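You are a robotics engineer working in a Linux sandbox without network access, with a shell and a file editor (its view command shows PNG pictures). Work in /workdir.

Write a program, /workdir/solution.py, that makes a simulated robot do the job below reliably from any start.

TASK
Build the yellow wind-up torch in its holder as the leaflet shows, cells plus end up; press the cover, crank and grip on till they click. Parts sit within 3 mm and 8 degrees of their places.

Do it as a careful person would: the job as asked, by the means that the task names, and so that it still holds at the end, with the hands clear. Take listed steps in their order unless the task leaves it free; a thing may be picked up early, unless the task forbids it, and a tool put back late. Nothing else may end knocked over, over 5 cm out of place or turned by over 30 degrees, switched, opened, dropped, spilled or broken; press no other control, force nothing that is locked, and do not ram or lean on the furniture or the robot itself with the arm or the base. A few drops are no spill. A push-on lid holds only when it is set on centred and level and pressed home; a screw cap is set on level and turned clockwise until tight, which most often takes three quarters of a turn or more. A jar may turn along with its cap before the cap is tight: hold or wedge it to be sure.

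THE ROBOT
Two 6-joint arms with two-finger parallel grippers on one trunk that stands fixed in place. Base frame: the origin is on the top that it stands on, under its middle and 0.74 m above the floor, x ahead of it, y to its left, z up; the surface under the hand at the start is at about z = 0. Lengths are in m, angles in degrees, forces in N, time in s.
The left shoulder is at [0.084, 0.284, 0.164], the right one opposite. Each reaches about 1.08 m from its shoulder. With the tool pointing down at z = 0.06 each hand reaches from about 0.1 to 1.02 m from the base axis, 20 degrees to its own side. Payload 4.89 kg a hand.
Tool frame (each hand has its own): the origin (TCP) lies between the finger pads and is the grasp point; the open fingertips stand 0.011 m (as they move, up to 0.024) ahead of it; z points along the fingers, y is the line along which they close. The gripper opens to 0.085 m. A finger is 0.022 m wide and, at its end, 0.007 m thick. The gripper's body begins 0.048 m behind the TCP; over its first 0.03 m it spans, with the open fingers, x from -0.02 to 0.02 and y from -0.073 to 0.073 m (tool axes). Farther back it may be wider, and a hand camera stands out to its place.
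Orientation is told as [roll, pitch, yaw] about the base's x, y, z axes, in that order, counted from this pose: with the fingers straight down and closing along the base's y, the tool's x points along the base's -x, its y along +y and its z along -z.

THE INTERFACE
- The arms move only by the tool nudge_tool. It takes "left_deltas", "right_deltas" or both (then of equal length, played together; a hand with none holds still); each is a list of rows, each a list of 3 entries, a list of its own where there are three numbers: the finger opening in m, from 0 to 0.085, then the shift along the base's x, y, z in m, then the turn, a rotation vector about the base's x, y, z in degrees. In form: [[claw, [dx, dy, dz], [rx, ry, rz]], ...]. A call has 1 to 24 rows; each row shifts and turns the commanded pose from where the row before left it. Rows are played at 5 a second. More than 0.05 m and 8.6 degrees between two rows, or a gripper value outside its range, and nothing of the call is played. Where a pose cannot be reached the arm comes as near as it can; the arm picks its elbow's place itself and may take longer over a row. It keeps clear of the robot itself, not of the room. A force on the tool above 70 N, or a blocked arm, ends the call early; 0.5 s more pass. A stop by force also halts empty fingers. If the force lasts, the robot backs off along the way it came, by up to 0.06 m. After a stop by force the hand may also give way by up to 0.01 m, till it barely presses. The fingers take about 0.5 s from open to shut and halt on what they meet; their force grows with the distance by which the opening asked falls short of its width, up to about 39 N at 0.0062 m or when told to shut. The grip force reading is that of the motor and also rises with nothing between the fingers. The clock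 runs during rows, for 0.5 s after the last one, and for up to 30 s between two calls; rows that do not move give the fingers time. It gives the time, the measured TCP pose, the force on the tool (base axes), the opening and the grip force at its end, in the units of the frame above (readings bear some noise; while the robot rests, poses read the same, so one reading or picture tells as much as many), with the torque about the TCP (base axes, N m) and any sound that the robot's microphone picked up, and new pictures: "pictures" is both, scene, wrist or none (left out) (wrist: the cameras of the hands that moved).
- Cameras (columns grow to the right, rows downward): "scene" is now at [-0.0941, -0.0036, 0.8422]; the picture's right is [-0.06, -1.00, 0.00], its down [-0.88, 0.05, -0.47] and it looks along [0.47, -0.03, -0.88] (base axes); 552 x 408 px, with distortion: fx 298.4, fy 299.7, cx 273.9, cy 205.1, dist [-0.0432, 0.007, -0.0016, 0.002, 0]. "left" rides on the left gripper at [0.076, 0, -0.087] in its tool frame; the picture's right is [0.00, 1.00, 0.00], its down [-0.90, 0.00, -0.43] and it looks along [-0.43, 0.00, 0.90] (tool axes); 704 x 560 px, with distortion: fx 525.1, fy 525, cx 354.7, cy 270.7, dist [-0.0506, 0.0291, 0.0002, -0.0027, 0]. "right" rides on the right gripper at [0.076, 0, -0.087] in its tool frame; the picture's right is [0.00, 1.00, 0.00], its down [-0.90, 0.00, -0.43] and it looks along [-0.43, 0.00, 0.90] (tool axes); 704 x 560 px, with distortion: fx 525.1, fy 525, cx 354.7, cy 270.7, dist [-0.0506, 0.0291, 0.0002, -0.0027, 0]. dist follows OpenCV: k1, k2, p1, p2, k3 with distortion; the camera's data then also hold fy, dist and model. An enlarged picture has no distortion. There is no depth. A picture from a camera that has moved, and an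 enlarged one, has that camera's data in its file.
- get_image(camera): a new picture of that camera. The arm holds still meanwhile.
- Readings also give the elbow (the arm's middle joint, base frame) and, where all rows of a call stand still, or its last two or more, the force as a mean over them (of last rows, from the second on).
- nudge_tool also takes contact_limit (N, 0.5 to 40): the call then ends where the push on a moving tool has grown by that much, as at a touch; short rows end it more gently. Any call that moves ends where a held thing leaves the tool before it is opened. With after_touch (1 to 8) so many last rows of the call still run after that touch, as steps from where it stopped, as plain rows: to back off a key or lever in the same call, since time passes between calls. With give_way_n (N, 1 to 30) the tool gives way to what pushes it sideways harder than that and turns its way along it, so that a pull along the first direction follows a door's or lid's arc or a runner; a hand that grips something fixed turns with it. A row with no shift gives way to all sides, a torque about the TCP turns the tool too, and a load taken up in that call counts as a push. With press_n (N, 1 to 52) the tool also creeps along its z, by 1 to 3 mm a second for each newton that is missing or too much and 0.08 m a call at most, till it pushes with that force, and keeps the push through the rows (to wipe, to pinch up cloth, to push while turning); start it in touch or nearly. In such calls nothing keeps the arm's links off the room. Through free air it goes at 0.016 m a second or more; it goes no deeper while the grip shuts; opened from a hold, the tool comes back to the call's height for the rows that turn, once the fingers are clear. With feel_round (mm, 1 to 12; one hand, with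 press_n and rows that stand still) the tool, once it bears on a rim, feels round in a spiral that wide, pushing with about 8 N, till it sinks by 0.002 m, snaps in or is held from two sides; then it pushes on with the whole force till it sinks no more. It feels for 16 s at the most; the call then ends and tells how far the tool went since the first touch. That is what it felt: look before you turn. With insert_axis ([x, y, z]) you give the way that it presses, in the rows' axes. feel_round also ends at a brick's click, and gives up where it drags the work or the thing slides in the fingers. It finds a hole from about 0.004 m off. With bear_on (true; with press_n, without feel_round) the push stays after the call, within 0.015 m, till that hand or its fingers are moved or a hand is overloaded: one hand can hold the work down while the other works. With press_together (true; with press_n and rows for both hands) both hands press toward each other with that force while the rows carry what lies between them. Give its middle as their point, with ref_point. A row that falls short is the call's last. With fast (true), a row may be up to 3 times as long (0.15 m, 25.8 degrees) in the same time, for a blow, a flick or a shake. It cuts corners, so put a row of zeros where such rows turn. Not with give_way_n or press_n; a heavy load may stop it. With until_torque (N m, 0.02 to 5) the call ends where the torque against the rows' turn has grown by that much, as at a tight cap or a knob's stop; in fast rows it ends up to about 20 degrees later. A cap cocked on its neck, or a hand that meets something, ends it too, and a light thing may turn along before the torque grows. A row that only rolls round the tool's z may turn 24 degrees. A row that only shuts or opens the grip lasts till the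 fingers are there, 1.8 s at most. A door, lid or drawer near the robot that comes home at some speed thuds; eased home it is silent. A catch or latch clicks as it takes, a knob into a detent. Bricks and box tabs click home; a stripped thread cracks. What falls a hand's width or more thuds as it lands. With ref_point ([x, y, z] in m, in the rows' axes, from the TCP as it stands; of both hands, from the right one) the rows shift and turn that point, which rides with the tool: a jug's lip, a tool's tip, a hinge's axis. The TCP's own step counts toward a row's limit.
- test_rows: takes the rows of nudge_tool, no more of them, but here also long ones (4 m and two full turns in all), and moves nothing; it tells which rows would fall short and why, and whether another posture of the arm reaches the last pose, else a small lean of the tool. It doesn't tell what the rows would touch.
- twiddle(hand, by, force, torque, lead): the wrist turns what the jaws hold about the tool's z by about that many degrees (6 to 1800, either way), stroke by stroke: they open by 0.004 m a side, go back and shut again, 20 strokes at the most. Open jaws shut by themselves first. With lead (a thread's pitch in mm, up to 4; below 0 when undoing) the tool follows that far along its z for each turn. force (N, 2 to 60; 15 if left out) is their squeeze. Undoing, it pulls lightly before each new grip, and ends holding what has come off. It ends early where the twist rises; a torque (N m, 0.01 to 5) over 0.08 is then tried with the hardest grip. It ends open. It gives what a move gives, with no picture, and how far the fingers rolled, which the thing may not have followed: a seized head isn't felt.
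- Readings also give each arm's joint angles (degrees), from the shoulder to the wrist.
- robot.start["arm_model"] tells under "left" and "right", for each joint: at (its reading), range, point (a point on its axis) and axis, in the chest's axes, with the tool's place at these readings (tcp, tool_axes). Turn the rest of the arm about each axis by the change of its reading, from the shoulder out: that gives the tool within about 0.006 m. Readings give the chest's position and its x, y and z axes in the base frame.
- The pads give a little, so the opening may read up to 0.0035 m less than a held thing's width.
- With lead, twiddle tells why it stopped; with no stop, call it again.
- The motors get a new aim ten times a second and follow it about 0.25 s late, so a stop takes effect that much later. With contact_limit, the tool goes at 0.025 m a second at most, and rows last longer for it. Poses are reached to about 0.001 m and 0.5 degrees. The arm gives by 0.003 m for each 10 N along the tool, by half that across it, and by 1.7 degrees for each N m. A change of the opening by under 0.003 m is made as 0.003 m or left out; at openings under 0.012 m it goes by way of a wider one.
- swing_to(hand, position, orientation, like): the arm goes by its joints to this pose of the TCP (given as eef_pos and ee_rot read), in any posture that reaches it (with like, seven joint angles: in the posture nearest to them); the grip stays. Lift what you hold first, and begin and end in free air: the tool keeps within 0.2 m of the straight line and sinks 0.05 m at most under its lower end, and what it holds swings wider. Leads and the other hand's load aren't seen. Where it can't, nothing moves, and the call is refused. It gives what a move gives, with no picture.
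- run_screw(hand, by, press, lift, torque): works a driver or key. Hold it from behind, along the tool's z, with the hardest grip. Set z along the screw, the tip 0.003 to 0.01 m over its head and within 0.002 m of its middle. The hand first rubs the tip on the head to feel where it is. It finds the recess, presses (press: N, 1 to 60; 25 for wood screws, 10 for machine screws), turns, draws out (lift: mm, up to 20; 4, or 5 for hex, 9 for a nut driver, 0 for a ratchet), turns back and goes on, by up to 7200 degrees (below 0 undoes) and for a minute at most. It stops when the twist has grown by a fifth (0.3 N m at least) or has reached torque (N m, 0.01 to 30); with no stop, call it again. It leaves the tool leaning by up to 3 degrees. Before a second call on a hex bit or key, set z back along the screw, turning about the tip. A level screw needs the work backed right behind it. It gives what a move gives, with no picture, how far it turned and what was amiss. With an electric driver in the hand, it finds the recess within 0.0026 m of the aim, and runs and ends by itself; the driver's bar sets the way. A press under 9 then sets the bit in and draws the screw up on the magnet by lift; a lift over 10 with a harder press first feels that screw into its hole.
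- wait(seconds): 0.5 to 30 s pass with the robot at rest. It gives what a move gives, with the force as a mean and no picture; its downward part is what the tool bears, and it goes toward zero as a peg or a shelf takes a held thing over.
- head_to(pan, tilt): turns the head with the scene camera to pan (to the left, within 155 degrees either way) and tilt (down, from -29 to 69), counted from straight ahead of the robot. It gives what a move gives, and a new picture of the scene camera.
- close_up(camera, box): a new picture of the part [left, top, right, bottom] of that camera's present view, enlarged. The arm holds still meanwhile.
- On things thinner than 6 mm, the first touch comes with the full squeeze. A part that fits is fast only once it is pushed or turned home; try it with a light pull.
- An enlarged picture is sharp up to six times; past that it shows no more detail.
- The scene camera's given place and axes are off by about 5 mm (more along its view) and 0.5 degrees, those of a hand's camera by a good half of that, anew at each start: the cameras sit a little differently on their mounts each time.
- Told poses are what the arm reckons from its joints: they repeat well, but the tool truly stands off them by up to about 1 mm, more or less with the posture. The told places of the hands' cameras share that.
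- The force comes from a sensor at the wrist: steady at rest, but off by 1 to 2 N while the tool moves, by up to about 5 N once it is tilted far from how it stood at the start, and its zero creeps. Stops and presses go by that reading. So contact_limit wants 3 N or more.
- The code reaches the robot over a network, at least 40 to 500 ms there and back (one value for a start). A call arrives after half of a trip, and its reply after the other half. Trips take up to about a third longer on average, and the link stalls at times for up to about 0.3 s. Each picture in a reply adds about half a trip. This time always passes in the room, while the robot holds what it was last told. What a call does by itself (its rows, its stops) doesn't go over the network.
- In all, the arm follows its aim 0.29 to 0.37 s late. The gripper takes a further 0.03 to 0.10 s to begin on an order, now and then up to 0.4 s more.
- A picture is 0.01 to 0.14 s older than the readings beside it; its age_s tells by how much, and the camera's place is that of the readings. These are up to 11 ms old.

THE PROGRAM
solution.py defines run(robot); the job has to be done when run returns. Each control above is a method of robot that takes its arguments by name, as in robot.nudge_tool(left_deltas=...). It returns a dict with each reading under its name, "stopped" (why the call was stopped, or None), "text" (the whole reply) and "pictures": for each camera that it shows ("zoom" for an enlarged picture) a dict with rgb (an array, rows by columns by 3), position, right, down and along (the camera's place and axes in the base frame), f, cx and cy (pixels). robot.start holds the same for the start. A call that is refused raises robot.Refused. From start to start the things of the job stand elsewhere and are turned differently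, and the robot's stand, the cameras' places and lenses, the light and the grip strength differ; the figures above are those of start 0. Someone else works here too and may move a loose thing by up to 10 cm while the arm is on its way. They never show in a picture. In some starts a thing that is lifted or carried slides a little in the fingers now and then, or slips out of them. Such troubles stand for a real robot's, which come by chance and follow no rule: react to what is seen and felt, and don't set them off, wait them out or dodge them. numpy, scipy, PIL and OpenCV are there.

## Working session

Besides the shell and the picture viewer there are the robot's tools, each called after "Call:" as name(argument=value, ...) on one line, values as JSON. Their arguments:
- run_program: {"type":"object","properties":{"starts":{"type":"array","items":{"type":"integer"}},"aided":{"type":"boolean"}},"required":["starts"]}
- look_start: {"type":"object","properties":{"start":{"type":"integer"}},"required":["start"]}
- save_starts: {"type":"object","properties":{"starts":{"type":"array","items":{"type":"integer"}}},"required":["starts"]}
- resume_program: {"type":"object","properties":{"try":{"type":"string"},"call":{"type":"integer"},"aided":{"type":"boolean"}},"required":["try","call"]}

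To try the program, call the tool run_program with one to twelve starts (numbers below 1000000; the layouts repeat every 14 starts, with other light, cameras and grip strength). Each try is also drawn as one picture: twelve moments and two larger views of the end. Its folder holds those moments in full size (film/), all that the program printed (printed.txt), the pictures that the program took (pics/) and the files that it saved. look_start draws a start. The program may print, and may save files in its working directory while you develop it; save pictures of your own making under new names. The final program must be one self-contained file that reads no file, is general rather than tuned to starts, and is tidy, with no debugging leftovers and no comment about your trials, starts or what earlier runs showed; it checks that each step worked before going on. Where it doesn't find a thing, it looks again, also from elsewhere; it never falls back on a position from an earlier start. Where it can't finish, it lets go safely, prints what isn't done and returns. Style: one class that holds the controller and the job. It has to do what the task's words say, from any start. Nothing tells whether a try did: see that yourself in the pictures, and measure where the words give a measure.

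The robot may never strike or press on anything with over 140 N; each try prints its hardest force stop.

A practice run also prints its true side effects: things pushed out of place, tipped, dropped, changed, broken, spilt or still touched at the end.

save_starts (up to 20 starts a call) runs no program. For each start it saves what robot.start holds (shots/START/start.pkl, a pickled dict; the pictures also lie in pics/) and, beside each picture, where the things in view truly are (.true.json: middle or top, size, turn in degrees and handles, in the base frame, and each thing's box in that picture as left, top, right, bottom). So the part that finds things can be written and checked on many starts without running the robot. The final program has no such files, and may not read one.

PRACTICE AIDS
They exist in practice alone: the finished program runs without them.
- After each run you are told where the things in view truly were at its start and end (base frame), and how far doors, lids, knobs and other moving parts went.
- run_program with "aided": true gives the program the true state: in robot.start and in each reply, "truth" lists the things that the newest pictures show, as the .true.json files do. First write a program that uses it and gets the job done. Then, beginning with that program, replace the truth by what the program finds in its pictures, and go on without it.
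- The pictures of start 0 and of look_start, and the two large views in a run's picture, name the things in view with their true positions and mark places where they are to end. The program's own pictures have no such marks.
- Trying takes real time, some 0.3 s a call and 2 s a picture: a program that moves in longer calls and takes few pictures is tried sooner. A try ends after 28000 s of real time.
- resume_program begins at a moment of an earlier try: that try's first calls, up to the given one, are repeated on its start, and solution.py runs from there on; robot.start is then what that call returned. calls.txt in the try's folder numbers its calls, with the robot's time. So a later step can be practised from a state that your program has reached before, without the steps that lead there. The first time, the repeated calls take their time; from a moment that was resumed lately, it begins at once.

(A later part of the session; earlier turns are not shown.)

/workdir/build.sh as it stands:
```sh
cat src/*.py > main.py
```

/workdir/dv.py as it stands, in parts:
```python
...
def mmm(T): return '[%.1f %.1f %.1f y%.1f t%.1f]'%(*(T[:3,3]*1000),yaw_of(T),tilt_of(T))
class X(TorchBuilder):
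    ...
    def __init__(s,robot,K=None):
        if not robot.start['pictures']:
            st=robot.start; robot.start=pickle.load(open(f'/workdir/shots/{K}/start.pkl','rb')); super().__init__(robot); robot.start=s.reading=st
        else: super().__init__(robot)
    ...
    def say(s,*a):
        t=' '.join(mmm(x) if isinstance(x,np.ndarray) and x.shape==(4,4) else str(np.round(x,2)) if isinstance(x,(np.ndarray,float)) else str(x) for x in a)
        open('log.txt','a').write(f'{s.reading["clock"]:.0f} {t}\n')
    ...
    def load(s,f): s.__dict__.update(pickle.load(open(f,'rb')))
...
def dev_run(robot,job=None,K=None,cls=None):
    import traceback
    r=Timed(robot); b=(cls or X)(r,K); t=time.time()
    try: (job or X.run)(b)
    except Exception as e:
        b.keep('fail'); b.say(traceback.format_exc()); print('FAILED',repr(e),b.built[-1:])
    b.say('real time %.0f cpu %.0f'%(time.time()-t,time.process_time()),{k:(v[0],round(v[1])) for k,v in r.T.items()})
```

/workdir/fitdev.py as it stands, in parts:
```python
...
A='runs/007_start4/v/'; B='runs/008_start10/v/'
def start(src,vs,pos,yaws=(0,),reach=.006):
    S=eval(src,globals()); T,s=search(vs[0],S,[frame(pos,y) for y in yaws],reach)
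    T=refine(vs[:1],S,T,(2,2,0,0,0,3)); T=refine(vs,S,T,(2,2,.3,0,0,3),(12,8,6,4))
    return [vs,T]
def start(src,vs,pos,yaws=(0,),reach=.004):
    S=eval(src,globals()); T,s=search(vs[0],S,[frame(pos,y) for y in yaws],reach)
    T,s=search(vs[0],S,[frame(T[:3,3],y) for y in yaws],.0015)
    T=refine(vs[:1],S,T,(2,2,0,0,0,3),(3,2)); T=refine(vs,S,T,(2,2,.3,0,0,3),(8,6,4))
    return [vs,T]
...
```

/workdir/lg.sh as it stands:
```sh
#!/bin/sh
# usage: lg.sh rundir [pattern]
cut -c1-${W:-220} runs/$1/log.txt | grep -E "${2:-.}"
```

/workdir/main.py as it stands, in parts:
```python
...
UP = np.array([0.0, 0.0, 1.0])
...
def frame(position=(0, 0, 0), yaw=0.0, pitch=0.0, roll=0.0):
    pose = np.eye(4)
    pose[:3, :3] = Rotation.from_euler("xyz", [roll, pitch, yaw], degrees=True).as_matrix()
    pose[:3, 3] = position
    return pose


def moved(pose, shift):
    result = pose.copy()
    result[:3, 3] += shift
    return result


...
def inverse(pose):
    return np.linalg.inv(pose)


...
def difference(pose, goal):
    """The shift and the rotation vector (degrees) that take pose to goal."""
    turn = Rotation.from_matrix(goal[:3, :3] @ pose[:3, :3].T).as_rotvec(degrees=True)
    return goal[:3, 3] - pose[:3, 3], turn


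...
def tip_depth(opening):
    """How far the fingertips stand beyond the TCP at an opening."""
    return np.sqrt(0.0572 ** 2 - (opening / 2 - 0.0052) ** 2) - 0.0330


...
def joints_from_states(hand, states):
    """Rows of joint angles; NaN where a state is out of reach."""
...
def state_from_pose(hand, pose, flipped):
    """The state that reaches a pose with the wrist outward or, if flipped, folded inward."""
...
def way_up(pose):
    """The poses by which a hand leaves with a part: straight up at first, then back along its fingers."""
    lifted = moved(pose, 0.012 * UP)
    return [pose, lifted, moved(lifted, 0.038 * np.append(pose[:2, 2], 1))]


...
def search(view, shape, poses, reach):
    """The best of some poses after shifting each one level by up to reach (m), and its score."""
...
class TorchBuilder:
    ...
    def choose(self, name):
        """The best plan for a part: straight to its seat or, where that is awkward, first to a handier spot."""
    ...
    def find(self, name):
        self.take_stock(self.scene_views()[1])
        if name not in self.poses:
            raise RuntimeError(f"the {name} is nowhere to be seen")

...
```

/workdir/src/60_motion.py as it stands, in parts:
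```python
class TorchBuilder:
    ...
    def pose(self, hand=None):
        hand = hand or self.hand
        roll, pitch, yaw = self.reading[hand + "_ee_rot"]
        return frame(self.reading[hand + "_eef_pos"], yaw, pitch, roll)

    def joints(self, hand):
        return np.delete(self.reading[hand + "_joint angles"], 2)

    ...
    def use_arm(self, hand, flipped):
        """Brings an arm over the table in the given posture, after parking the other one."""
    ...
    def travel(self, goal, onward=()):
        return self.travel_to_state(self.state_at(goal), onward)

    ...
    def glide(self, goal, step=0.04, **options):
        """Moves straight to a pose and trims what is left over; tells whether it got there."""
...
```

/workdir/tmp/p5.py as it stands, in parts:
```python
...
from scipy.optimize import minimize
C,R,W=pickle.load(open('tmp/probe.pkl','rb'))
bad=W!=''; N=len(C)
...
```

```bash
cd /workdir && cat > rs.py <<'F'
import sys,pickle
sys.path.insert(0,'/workdir')
from dv import *
# rs.py run state -> call number
d=pickle.load(open(f'/workdir/runs/{sys.argv[1]}/state_{sys.argv[2]}.pkl','rb'))
L=[l.split() for l in open(f'/workdir/runs/{sys.argv[1]}/calls.txt') if l[0].isdigit() or l.strip()[0].isdigit()]
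c=d['clock']; print(c,d['hand'],d['calibrated'],[(l[0],l[1],l[3]) for l in L if abs(float(l[1])-c)<2.5])
for n,p in d['poses'].items():
    if n not in d['built']: print(n,mmm(p))
F
python rs.py 020_start14 crank; head -3 runs/020_start14/calls.txt; W=300 ./lg.sh 020_start14 "== crank|test_rows" | grep -A1 "== crank" | grep -v "^--" | cut -c1-210 | head -24; cat fitdev.py | head -60
```

```text
561.7 right {'right'} [('427', '560.6', 'nudge_tool'), ('428', '561.7', 'wait'), ('429', '561.8', 'close_up')]
holder [165.0 -9.8 0.0 y-90.1 t0.0]
rest [9.2 -169.6 -0.0 y-74.2 t0.0]
crank [60.1 -313.0 0.0 y-14.5 t0.0]
grip [68.7 -202.3 0.0 y0.0 t0.0]
1 2.1 s swing_to
2 4.3 s swing_to
3 6.3 s swing_to
562 == crank ('left', False) cost 15.94 seating True [30.0 10.9 33.3 y-90.0 t42.0] [169.2 -9.0 47.0 y-90.0 t0.0]
612   test_rows 14 left hand would fall short: row 13, 14 (row 13: the arm would meet the robot's body; short by 0.017 m and 0.0 degrees; no clear posture reaches the la
612 == crank ('left', False) cost 14.15 seating True [30.0 10.9 33.3 y90.0 t42.0] [169.1 -9.5 47.0 y-89.8 t0.0]
612   test_rows 14 left hand would fall short: row 13 (row 13: the arm would meet the robot's body; short by 0.017 m and 0.0 degrees; no clear posture reaches the last p
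612 == crank ('left', False) cost 21.97 seating True [30.0 10.9 33.3 y-90.0 t42.0] [169.1 -9.5 47.0 y-89.8 t0.0]
612   test_rows 14 left hand would fall short: row 13, 14 (row 13: the arm would meet the robot's body; short by 0.017 m and 0.0 degrees; no clear posture reaches the la
612 == crank ('left', False) cost 22.19 seating True [30.0 10.9 33.3 y90.0 t42.0] [169.1 -9.5 47.0 y-89.8 t0.0]
612   test_rows 14 left hand would fall short: row 13 (row 13: the arm would meet the robot's body; short by 0.017 m and 0.0 degrees; no clear posture reaches the last p
612 == crank ('left', False) cost 30.01 seating True [30.0 10.9 33.3 y-90.0 t42.0] [169.1 -9.5 47.0 y-89.8 t0.0]
612   test_rows 14 left hand would fall short: row 13, 14 (row 13: the arm would meet the robot's body; short by 0.017 m and 0.0 degrees; no clear posture reaches the la
612 == crank ('left', False) cost 30.23 seating True [30.0 10.9 33.3 y90.0 t42.0] [169.1 -9.5 47.0 y-89.8 t0.0]
612   test_rows 14 left hand would fall short: row 13 (row 13: the arm would meet the robot's body; short by 0.017 m and 0.0 degrees; no clear posture reaches the last p
612 == crank ('left', False) cost 38.05 seating True [30.0 10.9 33.3 y-90.0 t42.0] [169.1 -9.5 47.0 y-89.8 t0.0]
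612   test_rows 14 left hand would fall short: row 13, 14 (row 13: the arm would meet the robot's body; short by 0.017 m and 0.0 degrees; no clear posture reaches the la
612 == crank ('left', False) cost 38.26 seating True [30.0 10.9 33.3 y90.0 t42.0] [169.1 -9.5 47.0 y-89.8 t0.0]
612   test_rows 14 left hand would fall short: row 13 (row 13: the arm would meet the robot's body; short by 0.017 m and 0.0 degrees; no clear posture reaches the last p
612 == crank ('left', False) cost 46.08 seating True [30.0 10.9 33.3 y-90.0 t42.0] [169.1 -9.5 47.0 y-89.8 t0.0]
612   test_rows 14 left hand would fall short: row 13, 14 (row 13: the arm would meet the robot's body; short by 0.017 m and 0.0 degrees; no clear posture reaches the la
612 == crank ('left', False) cost 46.3 seating True [30.0 10.9 33.3 y90.0 t42.0] [169.1 -9.5 47.0 y-89.8 t0.0]
612   test_rows 14 left hand would fall short: row 13 (row 13: the arm would meet the robot's body; short by 0.017 m and 0.0 degrees; no clear posture reaches the last p
612 == crank ('left', False) cost 54.12 seating True [30.0 10.9 33.3 y-90.0 t42.0] [169.1 -9.5 47.0 y-89.8 t0.0]
612   test_rows 14 left hand would fall short: row 13, 14 (row 13: the arm would meet the robot's body; short by 0.017 m and 0.0 degrees; no clear posture reaches the la
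612 == crank ('left', False) cost 54.34 seating True [30.0 10.9 33.3 y90.0 t42.0] [169.1 -9.5 47.0 y-89.8 t0.0]
612   test_rows 14 left hand would fall short: row 13 (row 13: the arm would meet the robot's body; short by 0.017 m and 0.0 degrees; no clear posture reaches the last p
import re,sys,glob,pickle,time
exec(open('/workdir/main.py').read())
np.set_printoptions(precision=3,suppress=True,linewidth=200)
from PIL import Image
def view_of(d,x=None):
    A=np.array([d['right'],d['down'],d['along']],float); U,_,V=np.linalg.svd(A); A=U@V; p=np.array(d['position'],float)
    if x is not None: p=p+A.T@x[:3]; A=Rotation.from_rotvec(x[3:6]).as_matrix()@A
    T=np.eye(4); T[:3,:3]=A.T; T[:3,3]=p; rgb=d['rgb']
    if 'dist' in d and np.any(d['dist']):
        K=np.array([[d['f'],0,d['cx']],[0,d.get('fy',d['f']),d['cy']],[0,0,1.]]); K2=K.copy(); K2[1,1]=d['f']
        rgb=cv2.undistort(rgb,K,np.array(d['dist'],float),None,K2)
    return make_view(rgb,T,d['f'],(d['cx'],d['cy']))
def LV(pat):
    out=[]
    for f in sorted(glob.glob(pat)):
        xf=f.rsplit('/',1)[0]+'/x.npy'
        v=view_of(pickle.load(open(f,'rb')),np.load(xf) if glob.glob(xf) else None); v.name=f; out.append(v)
    return out
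def draw(v,items,crop=True,size=480,flip=True,count=1500):
    im=v.rgb.copy(); allp=[]
    k=2; im=cv2.resize(im,None,fx=k,fy=k,interpolation=cv2.INTER_CUBIC)
    for shape,pose in items:
        m=edge_marks(v,shape,pose,count)
        if not len(m.points): continue
        f=edge_offsets(v,m,pose,3); px=(project(v,f.points)+.5)*k-.5; allp.append(px)
        for p,o,c in zip(px,f.offsets,f.clarity):
            cv2.circle(im,(int(p[0]*16),int(p[1]*16)),16,(0,255,0) if abs(o)<1.2 and c>.3 else (255,0,255),-1,cv2.LINE_AA,4)
    if crop and allp:
        P=np.vstack(allp); c=(P.min(0)+P.max(0))/2; h=(P.max(0)-P.min(0)).max()/2*1.12+8
    else: c=np.array(im.shape[1::-1])/2; h=c.max()
    s=size/(2*h); im=cv2.GaussianBlur(im,(0,0),max(.01,.4/s)) if s<.8 else im
    im=cv2.warpAffine(im,np.array([[s,0,size/2-s*c[0]],[0,s,size/2-s*c[1]]]),(size,size),flags=cv2.INTER_LINEAR)
    return np.ascontiguousarray(im[::-1,::-1]) if flip else im
def sheet(ims,out='tmp/m.png',cols=4):
    ims=list(ims)
    while len(ims)%cols: ims.append(ims[0]*0)
    Image.fromarray(np.vstack([np.hstack(ims[i:i+cols]) for i in range(0,len(ims),cols)])).save(out)
NUM=re.compile(r'(?<![\w.])(\d+\.\d+)(?![\w.])')
def tune(src,groups,reaches=(8,8,6,6,4,4,3,3,3,2,2),pspread=(2,2,.3,.1,.1,3),sig=0.7,count=1500,jit=0.15):
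    """floats in src are tuned. groups: list of [views,pose]. each view gets a small own shift too"""
    names=NUM.findall(src); p0=np.array([float(n) for n in names]); p=p0.copy(); n=len(p)
    def text(p,fmt='%r'):
        it=iter(p); return NUM.sub(lambda m:(fmt%float(next(it))),src)
    def build(p): return eval(text(p,'(%r)'),globals())
    sc=np.array(pspread,float)*np.repeat([MM,np.pi/180],3); nv=sum(len(g[0]) for g in groups)
    N=n+6*len(groups)+2*nv; tot=np.zeros(N)
    for reach in reaches:
        S=build(p); D=[(build(p+np.eye(n)[i]*.01).edges[:,:2]-S.edges[:,:2])/.01 for i in range(n)]
        H=np.eye(N)*5; b=-5*tot; iv=0
        for gi,(vs,T) in enumerate(groups):
            for v in vs:
                m=edge_marks(v,S,T,count)
                if len(m.points):
                    f=edge_offsets(v,m,T,reach); J=np.zeros((len(m.points),N)); g=f.gain@T[:3,:3]
                    for i in range(n): d=D[i][m.index]; J[:,i]=((d[:,0]+m.share[:,None]*(d[:,1]-d[:,0]))*g).sum(1)*sig
                    J[:,n+6*gi:n+6*gi+6]=twist_gain(f,T)*sc
                    k=n+6*len(groups)+2*iv; J[:,k:k+2]=-(f.gain@v.camera[:3,:2])*jit*MM*0.2
                    H+=J.T@(J*f.weights[:,None]); b+=J.T@(f.offsets*f.weights)
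                iv+=1
        st=np.linalg.solve(H,b); tot+=st; p=p+st[:n]*sig; iv=0
```

View /workdir/runs/020_start14/film.png

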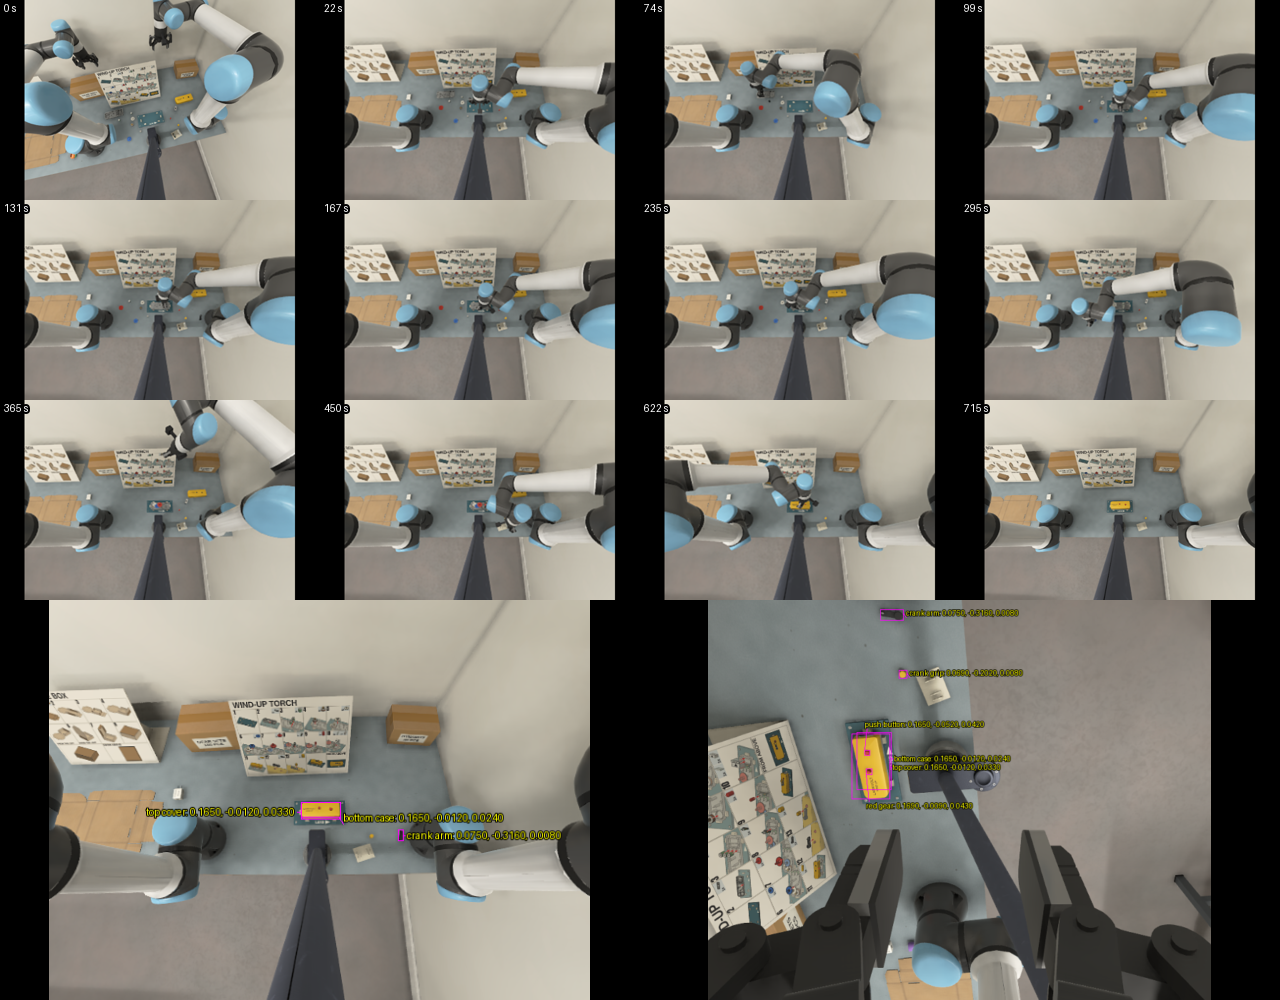

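```bash
cd /workdir && sh build.sh && cat > solution.py <<'F'
import sys; sys.path.insert(0,'/workdir')
from dv import *
def job(s):
    s.load('/workdir/runs/020_start14/state_crank.pkl')
    out=[]
    C=np.array([.06,-.42,0]); az=np.radians(80); u=np.array([np.cos(az),np.sin(az),0])
    for hand in ('left','right'):
        s.use_arm(hand,False)
        s.opening[hand]=.02
        ok=s.travel(frame((.15,-.2,.12),0)); print(hand,ok)
        for opening in (0.0,.02,.05,.085):
            for yaw in ((-10,170,80,-100,35,-55) if hand=='left' else (80,-100,-10,170)):
                for lean in (0,20,42,60):
                    if hand=='right' and opening!=.02: continue
                    R=np.eye(4); R[:3,:3]=Rotation.from_rotvec(np.cross(UP,u)*lean,degrees=True).as_matrix(); R=R@frame(yaw=yaw)
                    tip=R[:3,2]*tip_depth(opening)
                    rs=np.arange(.165,.08,-.004)
                    P=[moved(R,C+u*.2+tip+.08*UP)]+[moved(R,C+u*r+tip+.008*UP) for r in rs]
                    rows=[[opening,*(p.tolist() for p in difference(*pair))] for pair in zip([s.pose(),*P],P)]
                    try: t=s.robot.test_rows(**{hand+'_deltas':rows})['text']
                    except Exception as e: t=repr(e)
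                    m=re.search(r'fall short: row (\d+)',t); k=int(m.group(1)) if m else None
                    out.append((hand,opening,yaw,lean,k,P,t))
                    s.say(hand,int(opening*1000),yaw,lean,'first bad r', None if k is None else 'approach' if k<2 else int(rs[k-2]*1000),t[t.find('('):][:130])
    pickle.dump(out,open('probe.pkl','wb'))
def run(robot): dev_run(robot,job,0)
F
```

```text
(no output)
```

Call:
resume_program(try="020_start14", call=429, aided=true)

```text
start 14: the program crashed; ended at 562 s after 0 calls; force stops 0; side effects: none; picture: runs/021_start14/film.png
truly, at the start (base frame, m): bottom case middle [0.267, 0.268, 0.016], turned -87.0 degrees; dynamo middle [0.151, 0.136, 0.01], turned -91.0 degrees; white gear middle [0.198, 0.127, 0.006], turned -83.0 degrees; blue gear middle [0.053, 0.172, 0.006], turned -63.0 degrees; switch board middle [0.004, -0.151, 0.018], turned -74.0 degrees; triple reflector middle [0.197, -0.217, 0.013], turned -111.0 degrees; flat lens middle [0.015, -0.189, 0.018], turned -74.0 degrees; top cover middle [0.267, -0.309, 0.014], turned -87.0 degrees; gear carton middle [0.53, 0.44, 0.065], turned -87.0 degrees; leaflet middle [0.427, 0.084, 0.133], turned -88.0 degrees; dynamo carton middle [0.54, -0.41, 0.05], turned -94.0 degrees
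truly, at the end (base frame, m): bottom case middle [0.165, -0.012, 0.024], turned -90.0 degrees; red gear middle [0.169, -0.009, 0.043], turned -134.0 degrees; push button middle [0.165, -0.052, 0.042], turned -65.0 degrees; triple reflector middle [0.165, -0.066, 0.024], turned -90.0 degrees; top cover middle [0.165, -0.012, 0.033], turned -90.0 degrees; crank arm middle [0.075, -0.316, 0.008], turned -15.0 degrees; crank grip middle [0.069, -0.202, 0.008], turned -87.0 degrees; slotted rest middle [0.01, -0.17, 0.005], turned -74.0 degrees; leaflet middle [0.427, 0.084, 0.133], turned -88.0 degrees
truly, parts that move: sample box inner wall turns from 90 (shut) to 0 (open) degrees: 0 at the start, 0 to 0 on the way, 0 at the end; sample box wall top turns from 90 (shut) to 0 (open) degrees: -0 at the start, -0 to -0 on the way, -0 at the end; sample box front wall turns from 90 (shut) to 0 (open) degrees: -0 at the start, -0 to -0 on the way, -0 at the end; sample box left front ear turns from 90 (shut) to 0 (open) degrees: -0 at the start, -0 to -0 on the way, -0 at the end
Traceback (most recent call last):
  File "solution.py", line 26, in run
    def run(robot): dev_run(robot,job,0)
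                    ~~~~~~~^^^^^^^^^^^^^
  File "/workdir/dv.py", line 74, in dev_run
    r=Timed(robot); b=(cls or X)(r,K); t=time.time()
                      ~~~~~~~~~~^^^^^
  File "/workdir/dv.py", line 34, in __init__
    else: super().__init__(robot)
          ~~~~~~~~~~~~~~~~^^^^^^^
  File "<string>", line 894, in __init__
KeyError: 'left'
```

```bash
cd /workdir && sed -i "s/if not robot.start\['pictures'\]:/if len(robot.start['pictures'])<3:/" dv.py && sed -i 's/dev_run(robot,job,0)/dev_run(robot,job,0)/' solution.py
```

```text
(no output)
```

Call:
resume_program(try="020_start14", call=429, aided=true)

```text
start 14: the program ran to its end; ended at 605 s after 133 calls; force stops 0; side effects: none; picture: runs/022_start14/film.png
truly, at the start (base frame, m): bottom case middle [0.267, 0.268, 0.016], turned -87.0 degrees; dynamo middle [0.151, 0.136, 0.01], turned -91.0 degrees; white gear middle [0.198, 0.127, 0.006], turned -83.0 degrees; blue gear middle [0.053, 0.172, 0.006], turned -63.0 degrees; switch board middle [0.004, -0.151, 0.018], turned -74.0 degrees; triple reflector middle [0.197, -0.217, 0.013], turned -111.0 degrees; flat lens middle [0.015, -0.189, 0.018], turned -74.0 degrees; top cover middle [0.267, -0.309, 0.014], turned -87.0 degrees; gear carton middle [0.53, 0.44, 0.065], turned -87.0 degrees; leaflet middle [0.427, 0.084, 0.133], turned -88.0 degrees; dynamo carton middle [0.54, -0.41, 0.05], turned -94.0 degrees
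truly, at the end (base frame, m): bottom case middle [0.165, -0.012, 0.024], turned -90.0 degrees; short cell middle [0.165, -0.037, 0.02], turned -33.0 degrees; red gear middle [0.169, -0.009, 0.043], turned -134.0 degrees; switch board middle [0.165, -0.051, 0.025], turned -90.0 degrees; push button middle [0.165, -0.052, 0.042], turned -65.0 degrees; triple reflector middle [0.165, -0.066, 0.024], turned -90.0 degrees; top cover middle [0.165, -0.012, 0.033], turned -90.0 degrees; crank arm middle [0.075, -0.316, 0.008], turned -15.0 degrees; crank grip middle [0.069, -0.202, 0.008], turned -87.0 degrees; leaflet middle [0.427, 0.084, 0.133], turned -88.0 degrees; slotted rest middle [0.01, -0.17, 0.005], turned -74.0 degrees
left True
right False
```

```bash
cd /workdir && python - <<'F'
import pickle,re,numpy as np
o=pickle.load(open('runs/022_start14/probe.pkl','rb'))
rs=np.arange(.165,.08,-.004)
rows={}
for hand,op,yaw,lean,k,P,t in o:
    rows.setdefault((hand,op,yaw),[]).append('ok' if k is None else 'app' if k<2 else str(int(round(rs[k-2]*1000))))
for k,v in rows.items(): print(k,v)
print(o[5][-1][:700]); print(o[-3][-1][:600])
F
```

```text
('left', 0.0, -10) ['141', '113', '97', '93']
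('left', 0.0, 170) ['app', 'app', 'app', 'app']
('left', 0.0, 80) ['165', '125', '85', 'ok']
('left', 0.0, -100) ['133', '93', '85', 'ok']
('left', 0.0, 35) ['137', '113', '97', '89']
('left', 0.0, -55) ['137', '109', '93', '89']
('left', 0.02, -10) ['141', '113', '97', '93']
('left', 0.02, 170) ['app', 'app', 'app', 'app']
('left', 0.02, 80) ['165', '125', '85', 'ok']
('left', 0.02, -100) ['133', '93', '85', 'ok']
('left', 0.02, 35) ['137', '113', '97', '89']
('left', 0.02, -55) ['137', '109', '93', '89']
('left', 0.05, -10) ['145', '117', '97', '93']
('left', 0.05, 170) ['app', 'app', 'app', 'app']
('left', 0.05, 80) ['165', '125', '85', 'ok']
('left', 0.05, -100) ['133', '93', '85', 'ok']
('left', 0.05, 35) ['137', '113', '97', '89']
('left', 0.05, -55) ['137', '113', '93', '89']
('left', 0.085, -10) ['149', '121', '101', '93']
('left', 0.085, 170) ['app', 'app', 'app', 'app']
('left', 0.085, 80) ['165', '129', '85', 'ok']
('left', 0.085, -100) ['129', '97', '85', 'ok']
('left', 0.085, 35) ['141', '117', '97', '93']
('left', 0.085, -55) ['141', '117', '97', '89']
('right', 0.02, 80) ['165', '133', '85', 'ok']
('right', 0.02, -100) ['165', '133', '85', 'ok']
('right', 0.02, -10) ['165', '133', '109', '101']
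('right', 0.02, 170) ['165', '133', '109', '101']
left hand would fall short: row 1, 2, 3, 4, 5, 6, 7, 8, 9, 10, 11, 12, 13, 14, 15, 16, 17, 18, 19, 20, 21, 22, 23 (row 1: joint 6 at its end (1 is at the shoulder); short by 0.023 m and 62.0 degrees; no clear posture reaches the last pose from here)
right hand would fall short: row 10, 11, 12, 13, 14, 15, 16, 17, 18, 19, 20, 21, 22, 23 (row 10: the arm would meet the robot's body; short by 0.006 m and 0.0 degrees; no clear posture reaches the last pose from here)
```

```bash
cd /workdir && cat > solution.py <<'F'
import sys; sys.path.insert(0,'/workdir')
from dv import *
def job(s):
    s.load('/workdir/runs/020_start14/state_crank.pkl')
    plan=s.choose('crank'); s.use_arm(*plan.arm); s.opening[s.hand]=plan.width+TAKING_PLAY
    grasp,low,high=way_up(plan.start@plan.grasp)
    print(plan.arm,s.travel(high))
    for n in (1,2,3,5,10):
        sh=(low[:3,3]-high[:3,3])/n
        rows=[[.017,sh.tolist(),[0,0,0]]]*n+[[.017,[0,0,-.012/n],[0,0,0]]]*n
        print(n,s.robot.test_rows(**{s.hand+'_deltas':rows})['text'][:200])
    print(s.glide(low,.005,contact_limit=6),mmm(inverse(low)@s.pose()),s.reading['text'][:300])
    print(s.glide(grasp,.004,contact_limit=6),mmm(inverse(grasp)@s.pose()))
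def run(robot): dev_run(robot,job,0)
F
```

```text
(no output)
```

Call:
resume_program(try="020_start14", call=429, aided=true)

```text
start 14: the program ran to its end; ended at 595 s after 20 calls; force stops 0; side effects: none; picture: runs/023_start14/film.png
truly, at the start (base frame, m): bottom case middle [0.267, 0.268, 0.016], turned -87.0 degrees; dynamo middle [0.151, 0.136, 0.01], turned -91.0 degrees; white gear middle [0.198, 0.127, 0.006], turned -83.0 degrees; blue gear middle [0.053, 0.172, 0.006], turned -63.0 degrees; switch board middle [0.004, -0.151, 0.018], turned -74.0 degrees; triple reflector middle [0.197, -0.217, 0.013], turned -111.0 degrees; flat lens middle [0.015, -0.189, 0.018], turned -74.0 degrees; top cover middle [0.267, -0.309, 0.014], turned -87.0 degrees; gear carton middle [0.53, 0.44, 0.065], turned -87.0 degrees; leaflet middle [0.427, 0.084, 0.133], turned -88.0 degrees; dynamo carton middle [0.54, -0.41, 0.05], turned -94.0 degrees
truly, at the end (base frame, m): bottom case middle [0.165, -0.012, 0.024], turned -90.0 degrees; red gear middle [0.169, -0.009, 0.043], turned -134.0 degrees; push button middle [0.165, -0.052, 0.042], turned -65.0 degrees; triple reflector middle [0.165, -0.066, 0.024], turned -90.0 degrees; top cover middle [0.165, -0.012, 0.033], turned -90.0 degrees; crank arm middle [0.075, -0.316, 0.008], turned -15.0 degrees; crank grip middle [0.069, -0.202, 0.008], turned -87.0 degrees; slotted rest middle [0.01, -0.17, 0.005], turned -74.0 degrees
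('left', False) True
1 left hand would fall short: row 1 (row 1: the arm would meet the robot's body; short by 0.019 m and 0.0 degrees; no clear posture reaches the last pose from here; it does with the tool turned by [3.0,
2 left hand would fall short: row 2 (row 2: the arm would meet the robot's body; short by 0.019 m and 0.0 degrees; no clear posture reaches the last pose from here; it does with the tool turned by [3.0,
3 left hand would fall short: row 2, 3 (row 2: the arm would meet the robot's body; short by 0.004 m and 0.0 degrees; no clear posture reaches the last pose from here; it does with the tool turned by [3
5 left hand would fall short: row 4, 5 (row 4: the arm would meet the robot's body; short by 0.009 m and 0.0 degrees; no clear posture reaches the last pose from here; it does with the tool turned by [3
10 left hand would fall short: row 7, 8, 9, 10 (row 7: the arm would meet the robot's body; short by 0.005 m and 0.0 degrees; no clear posture reaches the last pose from here; it does with the tool turne
False [2.8 -0.1 18.5 y0.3 t0.1] clock: 593.6
left_eef_pos: [0.0944, -0.2999, 0.0609]
left_ee_rot: [-0.2, -42.0, -104.1]
left_contact_force: [-1.6, 0.0, 0.1]
left_ft_torque: [0.05, -0.18, 0.16]
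left_gripper_width: 0.0163
left_grasp_force: 0.0
left_joint angles: [68.8, 36.3, 0.0, 109.6, 182.0, 67.1, -27.8]
left_elbow: [0.144, 0.183,
False [10.1 0.1 26.6 y0.3 t0.1]
```

```bash
cd /workdir && cat tmp/p5.py; ls tmp/p*.py; cat runs/019_start14/solution.py | head -60
```

```text
import sys; sys.path.insert(0,'/workdir')
from dv import *
from scipy.optimize import minimize
C,R,W=pickle.load(open('tmp/probe.pkl','rb'))
bad=W!=''; N=len(C)
def seg(P,a,b):
    d=b-a; t=np.clip(((P-a[:,None])*d[:,None]).sum(-1)/(d*d).sum(-1)[:,None],0,1); return np.linalg.norm(P-a[:,None]-t[...,None]*d[:,None],axis=-1)
oc=arm_links('left',PARKED)[0]
names='r1 h1 r2 h2 rp pedr pedh osh oup shend shr upr w1 w2 w3 cam fing knuck px'.split()
x0=np.array([60,60,50,110,22,96,100,85,70,158,80,70,0,0,0,0,0,0,0.])
nf=(C.shape[1]-52)//2
grp=np.array([-1]*28+[0]*7+[1]*7+[2]*7+[3]*3+([4]*11+[5]*(nf-11))*2)
def gaps(x):
    p=dict(zip(names,x/1000)); ex=np.append(x[12:18]/1000,0)[grp]; r=R+ex
    def cyl(cx,cy,rr,h):
        a=np.hypot(C[...,0]-cx,C[...,1]-cy)-rr; b=C[...,2]-h; return (np.hypot(np.maximum(a,0),np.maximum(b,0))+np.minimum(np.maximum(a,b),0)-r)
    rep=lambda v: np.repeat(np.reshape(v,(1,3)),N,0)
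    side=unit(C[:,6]-C[:,0])
    G=[cyl(0,0,p['r1'],p['h1']).min(1),cyl(0,0,p['r2'],p['h2']).min(1),(seg(C,rep((p['px'],0,.1)),rep((-.14,0,.84)))-r-p['rp']).min(1),
       cyl(.06,.42,p['pedr'],p['pedh']).min(1),cyl(.06,-.42,p['pedr'],p['pedh'])[:,28:].min(1),
       (seg(C,rep(oc[0][0]),rep(oc[0][1]))-r-p['osh']).min(1),(seg(C,rep(oc[1][0]),rep(oc[1][1]))-r-p['oup']).min(1),
       (seg(C,C[:,0],C[:,0]+side*p['shend'])-r-p['shr'])[:,28:].min(1),(seg(C,C[:,7],C[:,13])-r-p['upr'])[:,28:].min(1)]
    return np.array(G).T*1000
def loss(x):
    g=gaps(x); g=-np.log(np.exp(-g.clip(-99,99)).sum(1)); return np.logaddexp(0,np.where(bad,g,-g)/2.5).clip(0,30).sum()+(((x-x0)/12)**2).sum()*.5
r=minimize(loss,x0,method='L-BFGS-B',options=dict(maxiter=60,eps=.05)); x=r.x
print(dict(zip(names,np.round(x)))); g=gaps(x); m=g.min(1)
print('missed',[(round(v),int(k)) for v,k in zip(m[bad&(m>0)],g.argmin(1)[bad&(m>0)])]); print('false',[(round(v),int(k)) for v,k in zip(m[~bad&(m<0)],g.argmin(1)[~bad&(m<0)])])
tmp/p1.py
tmp/p2.py
tmp/p3.py
tmp/p4.py
tmp/p5.py
tmp/phys1.py
tmp/phys2.py
import sys; sys.path.insert(0,'/workdir')
from dv import *
def job(b):
    b.poses['holder']=frame((3,3,0)); b.leaflet=leaf(0)
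    b.park_both(); R=np.random.default_rng(1); out=[]
    for hand,fl in (('left',False),('left',True),('right',True),('right',False)):
        b.use_arm(hand,fl); obs=b.obstacles(hand); n=0; s0=b.state()
        while n<(260 if not fl else 160):
            op=R.choice([.017,.024,.068]); sp=hand_spheres(op)
            p=frame((R.uniform(-.06,.26),R.uniform(-.36,.36),R.uniform(.022,.08)),R.uniform(-180,180),R.choice([0,0,0,10,-10,20,-20,30,-30,42,-42]))
            s=state_from_pose(hand,p,fl); c=b.clearance(hand,[s],obs,[],sp)[0]
            if not -.022<c<.02: continue
            # come from a clear pose nearby
            best=None
            for k in range(30):
                q=moved(p,unit(R.normal(size=3)*(1,1,.5)+(0,0,.3))*.04); q[2,3]=max(q[2,3],.03)
                s1=state_from_pose(hand,q,fl); c1=b.clearance(hand,[s1],obs,[],sp)[0]
                if abs(s1[5]-s[5])<60 and (best is None or c1>best[0]): best=c1,s1
            if best is None or best[0]<.008: continue
            s1=best[1]; mid=s1.copy(); mid[:3]=(.24,s1[1]*.7,.11); ok=False
            for path in ([s0,s1],[s0,mid,s1]):
                st=np.vstack([np.linspace(a,c_,11)[1:] for a,c_ in zip(path,path[1:])])
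                if b.clearance(hand,st,obs,[],sp).min()>.004: ok=True; break
            if not ok: continue
            ps=[b.pose(),*arm_links(hand,joints_from_states(hand,np.vstack([st,s])))[1]]
            rows=[[float(op),*[list(map(float,v)) for v in difference(a,c_)]] for a,c_ in zip(ps,ps[1:])]
            try: r=b.robot.test_rows(**{hand+'_deltas':rows}); t=r['text']
            except b.robot.Refused as e: t='REF '+str(e)
            out.append(dict(hand=hand,fl=fl,op=op,pose=p,state=s,c=c,c1=best[0],n=len(rows),text=t)); n+=1
        pickle.dump(out,open('probe.pkl','wb'))
def run(robot): dev_run(robot,job)
```

```bash
cd /workdir && cat > tmp/p6.py <<'F'
import sys; sys.path.insert(0,'/workdir')
from dv import *
def caps(hand,j):
    j=np.radians(j); out=np.array([np.cos(j[0]),np.sin(j[0]),0]); side=np.cross(UP,out); al=lambda a: np.sin(a)*out+np.cos(a)*UP
    b=ARM_BASE; e=b+.425*al(j[1]); w=e+.392*al(j[1]+j[2]); p=j[1]+j[2]-j[3]; l=al(p+np.pi/2); k=w+.134*side; f=k+.1*l; z=np.sin(j[4])*al(p)-np.cos(j[4])*side
    C=dict(sh=(b-.1*UP,b+.02*UP,.06),u1=(b+.038*side,b+.158*side,.06),u2=(b+.138*side,b+.138*side+.4*al(j[1]),.05),f1=(e+.027*side,e+.147*side,.055),
      f2=(e+.007*side+.01*al(j[1]+j[2]),e+.007*side+.39*al(j[1]+j[2]),.038),w1=(w-.013*side,w+.127*side,.04),w2a=(k-.02*l,k+.1*l,.04),w2b=(f+.02*z,f-.06*z,.04),w3=(f-.06*z,f-.1*z,.04),hand=(f-.1*z,f-.19*z,.04))
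    return {n:(a*MIRROR[hand],c*MIRROR[hand],r) for n,(a,c,r) in C.items()}
def dist(A,B):
    t=np.linspace(0,1,60)[:,None]; return np.linalg.norm((A[0]+t*(A[1]-A[0]))[:,None]-(B[0]+t*(B[1]-B[0]))[None],axis=2).min()-A[2]-B[2]
if __name__=='__main__':
  R=frame((0,0,0),-104.5,-42)
  other={'R'+k:v for k,v in caps('right',PARKED).items()}; other['pole']=(np.array([0,0,.1]),np.array([-.14,0,.84]),.016); other['vert']=(np.array([0,0,0.]),np.array([0,0,.84]),.016)
  u=np.array([np.cos(np.radians(80)),np.sin(np.radians(80)),0])
  for tag,P in (('high',moved(R,(.0983,-.2853,.0833))),('stuck',moved(R,(.0944,-.2999,.0609))),('down',moved(R,(.0944,-.2999,.0489))),('low',moved(R,(.0897,-.3185,.0453))),('probe',moved(frame((0,0,0),-100,-42),np.array([.06,-.42,.026])+u*.105))):
    j=joints_from_states('left',state_from_pose('left',P,False))[0]; C=caps('left',j); n=list(C)
    d=sorted([(round(dist(C[a],B)*1000),a,b) for a in C for b,B in other.items()])[:6]
    s=sorted([(round(dist(C[a],C[b])*1000),a,b) for i,a in enumerate(n) for b in n[i+3:]])[:4]
    print(tag,j.round(1),d,s)
F
python tmp/p6.py
```

```text
high [ 67.8  32.4 111.9 180.1  66.4 -29. ] [(53, 'w2a', 'vert'), (68, 'w2a', 'pole'), (70, 'w1', 'vert'), (75, 'hand', 'Rsh'), (83, 'f1', 'vert'), (86, 'w1', 'pole')] [(20, 'w2a', 'hand'), (38, 'w1', 'w3'), (64, 'w1', 'hand'), (77, 'f2', 'w2b')]
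stuck [ 68.8  36.3 109.6 182.1  67.  -28.1] [(57, 'w2a', 'vert'), (60, 'hand', 'Rsh'), (62, 'f1', 'vert'), (67, 'w2a', 'pole'), (74, 'w1', 'vert'), (83, 'hand', 'Ru1')] [(20, 'w2a', 'hand'), (38, 'w1', 'w3'), (64, 'w1', 'hand'), (77, 'f2', 'w2b')]
down [ 68.8  37.8 109.7 183.6  67.  -28.1] [(54, 'f1', 'vert'), (57, 'w2a', 'vert'), (60, 'hand', 'Rsh'), (65, 'w2a', 'pole'), (74, 'w1', 'vert'), (77, 'u2', 'vert')] [(20, 'w2a', 'hand'), (38, 'w1', 'w3'), (64, 'w1', 'hand'), (77, 'f2', 'w2b')]
low [ 69.9  39.7 106.4 182.6  67.7 -27.1] [(41, 'hand', 'Rsh'), (45, 'f1', 'vert'), (64, 'w2a', 'vert'), (68, 'u2', 'vert'), (71, 'w2a', 'pole'), (72, 'hand', 'Ru1')] [(20, 'w2a', 'hand'), (38, 'w1', 'w3'), (63, 'w1', 'hand'), (77, 'f2', 'w2b')]
probe [ 72.   41.9 107.2 187.6  71.7 -21.5] [(34, 'f1', 'vert'), (40, 'hand', 'Rsh'), (47, 'w2a', 'vert'), (50, 'w2a', 'pole'), (58, 'u2', 'vert'), (60, 'f1', 'pole')] [(20, 'w2a', 'hand'), (38, 'w1', 'w3'), (63, 'w1', 'hand'), (77, 'f2', 'w2b')]
```

```bash
cd /workdir && cat > solution.py <<'F'
import sys; sys.path.insert(0,'/workdir')
from dv import *
def job(s):
    s.load('/workdir/runs/020_start14/state_crank.pkl'); s.hand='left'; s.opening['left']=.017
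    print(s.joints('left'),s.joints('right'))
    def T(rows): 
        t=s.robot.test_rows(left_deltas=[[.017,list(map(float,a)),list(map(float,b))] for a,b in rows])['text']
        m=re.search(r'short: row ([\d, ]+)\(.*?: (.*?); short by ([\d.]+) m and ([\d.]+)',t); return (m.group(1),m.group(2)[-12:],m.group(3),m.group(4)) if m else 'ok'
    for k in range(3):
        for sg in (1,-1):
            e=np.eye(3)[k]*sg
            s.say('shift',e,T([(e*.004,0*e)]*12)); s.say('turn',e,T([(0*e,e*1.)]*12))
    for a in range(0,100,15):
        e=np.array([-.26*np.cos(np.radians(a)),-.966*np.cos(np.radians(a)),-np.sin(np.radians(a))]); s.say('slope',a,T([(e*.004,0*e)]*12))
    s.say(s.robot.test_rows(left_deltas=[[.017,[-.003,-.012,-.014],[0,0,0]]])['text'])
def run(robot): dev_run(robot,job,0)
F
tail -8 runs/023_start14/calls.txt
```

```text
442 591.3 s nudge_tool
443 591.4 s test_rows
444 591.5 s test_rows
445 591.5 s test_rows
446 591.6 s test_rows
447 591.6 s test_rows
448 593.6 s nudge_tool
449 594.5 s nudge_tool
```

Call:
resume_program(try="023_start14", call=448, aided=true)

```text
start 14: the program ran to its end; ended at 595 s after 20 calls; force stops 0; side effects: none; picture: runs/024_start14/film.png
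truly, at the start (base frame, m): bottom case middle [0.267, 0.268, 0.016], turned -87.0 degrees; dynamo middle [0.151, 0.136, 0.01], turned -91.0 degrees; white gear middle [0.198, 0.127, 0.006], turned -83.0 degrees; blue gear middle [0.053, 0.172, 0.006], turned -63.0 degrees; switch board middle [0.004, -0.151, 0.018], turned -74.0 degrees; triple reflector middle [0.197, -0.217, 0.013], turned -111.0 degrees; flat lens middle [0.015, -0.189, 0.018], turned -74.0 degrees; top cover middle [0.267, -0.309, 0.014], turned -87.0 degrees; gear carton middle [0.53, 0.44, 0.065], turned -87.0 degrees; leaflet middle [0.427, 0.084, 0.133], turned -88.0 degrees; dynamo carton middle [0.54, -0.41, 0.05], turned -94.0 degrees
truly, at the end (base frame, m): bottom case middle [0.165, -0.012, 0.024], turned -90.0 degrees; red gear middle [0.169, -0.009, 0.043], turned -134.0 degrees; top cover middle [0.165, -0.012, 0.033], turned -90.0 degrees; crank arm middle [0.075, -0.316, 0.008], turned -15.0 degrees; crank grip middle [0.069, -0.202, 0.008], turned -87.0 degrees; slotted rest middle [0.01, -0.17, 0.005], turned -74.0 degrees
[ 68.8  36.3 109.6 182.   67.1 -27.8] [84.8 -0.1 12.1 12.  89.9 -0.3]
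```

```bash
cd /workdir && W=400 ./lg.sh 024_start14
```

```text
594 shift [1. 0. 0.] ok
594 turn [1. 0. 0.] ok
594 shift [-1. -0. -0.] ('1, 2, 3, 4, 5, 6, 7, 8, 9, 10, 11, 12 ', "robot's body", '0.003', '0.0')
594 turn [-1. -0. -0.] ok
594 shift [0. 1. 0.] ok
594 turn [0. 1. 0.] ok
594 shift [-0. -1. -0.] ('1, 2, 3, 4, 5, 6, 7, 8, 9, 10, 11, 12 ', "robot's body", '0.004', '0.0')
594 turn [-0. -1. -0.] ok
594 shift [0. 0. 1.] ok
594 turn [0. 0. 1.] ok
594 shift [-0. -0. -1.] ok
594 turn [-0. -0. -1.] ok
594 slope 0 ('1, 2, 3, 4, 5, 6, 7, 8, 9, 10, 11, 12 ', "robot's body", '0.004', '0.0')
594 slope 15 ('1, 2, 3, 4, 5, 6, 7, 8, 9, 10, 11, 12 ', "robot's body", '0.004', '0.0')
594 slope 30 ('1, 2, 3, 4, 5, 6, 7, 8, 9, 10, 11, 12 ', "robot's body", '0.004', '0.0')
594 slope 45 ('1, 2, 3, 4, 5, 6, 7, 8, 9, 10, 11, 12 ', "robot's body", '0.004', '0.0')
594 slope 60 ('1, 2, 3, 4, 5, 6, 7, 8, 9, 10, 11, 12 ', "robot's body", '0.004', '0.0')
594 slope 75 ('1, 2, 3, 4, 5, 6, 7, 8, 9, 10, 11, 12 ', "robot's body", '0.004', '0.0')
594 slope 90 ok
594 left hand would fall short: row 1 (row 1: the arm would meet the robot's body; short by 0.019 m and 0.0 degrees; no clear posture reaches the last pose from here)
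594 real time 3 cpu 0 {'test_rows': (20, 3)}
```

```bash
cd /workdir && cat > solution.py <<'F'
import sys; sys.path.insert(0,'/workdir')
from dv import *
def job(s):
    s.load('/workdir/runs/020_start14/state_crank.pkl'); s.hand='left'; s.opening['left']=.017
    def scan(C,az,lean,z,r0=.15):
        u=np.array([np.cos(np.radians(az)),np.sin(np.radians(az)),0]); C=np.array([*C,0])
        best=None
        for yaw in (az,az+180):
            R=np.eye(4); R[:3,:3]=Rotation.from_rotvec(np.cross(UP,u)*lean,degrees=True).as_matrix(); R=R@frame(yaw=yaw)
            rs=np.arange(r0,r0-.08,-.004); P=[moved(R,C+u*(r0+.03)+.1*UP)]+[moved(R,C+u*r+z*UP) for r in rs]
            rows=[[.017,*(p.tolist() for p in difference(*pair))] for pair in zip([s.pose(),*P],P)]
            t=s.robot.test_rows(**{s.hand+'_deltas':rows})['text']
            m=re.search(r'short: row (\d+)[\d, ]*\(.*?: (.*?); short by ([\d.]+) m',t)
            yield 'ok' if not m else 'app' if int(m.group(1))<3 else int(round(rs[int(m.group(1))-2]*1000+float(m.group(3))*1000))
    for az,lean in ((75,60),(75,42),(45,60),(75,25)):
        s.say('ped',az,lean,[(z,*scan((.06,-.42),az,lean,z/1000)) for z in (15,22,28,32,36,40,44,50,60,80,100)])
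    for az,lean in ((-50,50),(0,50),(0,25)):
        s.say('mast',az,lean,[(z,*scan((0,0),az,lean,z/1000,.125)) for z in (15,25,35,45,60,80,100)])
    s.use_arm('right',False)
    for az,lean in ((75,60),(75,42),(45,60)):
        s.say('own',az,lean,[(z,*scan((.06,-.42),az,lean,z/1000)) for z in (15,22,28,32,36,40,44,50,60,80,100)])
def run(robot): dev_run(robot,job,0)
F
```

```text
(no output)
```

Call:
resume_program(try="023_start14", call=441, aided=true)

```text
start 14: the program ran to its end; ended at 614 s after 204 calls; force stops 0; side effects: none; picture: runs/025_start14/film.png
truly, at the start (base frame, m): bottom case middle [0.267, 0.268, 0.016], turned -87.0 degrees; dynamo middle [0.151, 0.136, 0.01], turned -91.0 degrees; white gear middle [0.198, 0.127, 0.006], turned -83.0 degrees; blue gear middle [0.053, 0.172, 0.006], turned -63.0 degrees; switch board middle [0.004, -0.151, 0.018], turned -74.0 degrees; triple reflector middle [0.197, -0.217, 0.013], turned -111.0 degrees; flat lens middle [0.015, -0.189, 0.018], turned -74.0 degrees; top cover middle [0.267, -0.309, 0.014], turned -87.0 degrees; gear carton middle [0.53, 0.44, 0.065], turned -87.0 degrees; leaflet middle [0.427, 0.084, 0.133], turned -88.0 degrees; dynamo carton middle [0.54, -0.41, 0.05], turned -94.0 degrees
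truly, at the end (base frame, m): bottom case middle [0.165, -0.012, 0.024], turned -90.0 degrees; short cell middle [0.165, -0.037, 0.02], turned -33.0 degrees; red gear middle [0.169, -0.009, 0.043], turned -134.0 degrees; switch board middle [0.165, -0.051, 0.025], turned -90.0 degrees; push button middle [0.165, -0.052, 0.042], turned -65.0 degrees; top cover middle [0.165, -0.012, 0.033], turned -90.0 degrees; crank arm middle [0.075, -0.316, 0.008], turned -15.0 degrees; crank grip middle [0.069, -0.202, 0.008], turned -87.0 degrees; leaflet middle [0.427, 0.084, 0.133], turned -88.0 degrees; slotted rest middle [0.01, -0.17, 0.005], turned -74.0 degrees
```

```bash
cd /workdir && W=400 ./lg.sh 025_start14
```

```text
588 ped 75 60 [(15, 88, 88), (22, 100, 100), (28, 109, 109), (32, 110, 110), (36, 110, 110), (40, 110, 110), (44, 110, 110), (50, 110, 110), (60, 110, 110), (80, 104, 104), (100, 'ok', 'ok')]
588 ped 75 42 [(15, 94, 94), (22, 101, 101), (28, 106, 106), (32, 110, 110), (36, 111, 111), (40, 111, 111), (44, 111, 111), (50, 111, 111), (60, 111, 111), (80, 105, 105), (100, 77, 'ok')]
588 ped 45 60 [(15, 80, 80), (22, 92, 92), (28, 102, 102), (32, 102, 103), (36, 102, 103), (40, 102, 103), (44, 102, 103), (50, 102, 103), (60, 102, 103), (80, 96, 96), (100, 'ok', 'ok')]
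588 ped 75 25 [(15, 127, 99), (22, 127, 103), (28, 127, 105), (32, 127, 107), (36, 127, 109), (40, 127, 110), (44, 127, 110), (50, 126, 110), (60, 125, 110), (80, 121, 109), (100, 115, 90)]
588 mast -50 50 [(15, 'ok', 'ok'), (25, 'ok', 'ok'), (35, 'ok', 'ok'), (45, 'ok', 'ok'), (60, 'ok', 'ok'), (80, 'ok', 'ok'), (100, 'ok', 'ok')]
588 mast 0 50 [(15, 'ok', 'ok'), (25, 'ok', 'ok'), (35, 'ok', 'ok'), (45, 'ok', 'ok'), (60, 'ok', 'ok'), (80, 'ok', 'ok'), (100, 'ok', 'ok')]
588 mast 0 25 [(15, 57, 'ok'), (25, 55, 'ok'), (35, 52, 'ok'), (45, 'ok', 'ok'), (60, 'ok', 'ok'), (80, 'ok', 'ok'), (100, 'ok', 'ok')]
610 own 75 60 [(15, 93, 93), (22, 105, 105), (28, 116, 116), (32, 123, 123), (36, 126, 126), (40, 126, 126), (44, 126, 126), (50, 126, 126), (60, 126, 126), (80, 123, 123), (100, 92, 92)]
610 own 75 42 [(15, 100, 100), (22, 106, 106), (28, 111, 111), (32, 115, 115), (36, 118, 119), (40, 122, 122), (44, 124, 124), (50, 124, 124), (60, 124, 124), (80, 124, 124), (100, 109, 108)]
610 own 45 60 [(15, 94, 'app'), (22, 106, 'app'), (28, 116, 'app'), (32, 123, 'app'), (36, 126, 'app'), (40, 126, 'app'), (44, 126, 'app'), (50, 126, 'app'), (60, 126, 'app'), (80, 123, 'app'), (100, 90, 'app')]
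610 real time 43 cpu 1 {'test_rows': (197, 34), 'nudge_tool': (1, 1), 'swing_to': (6, 7)}
```

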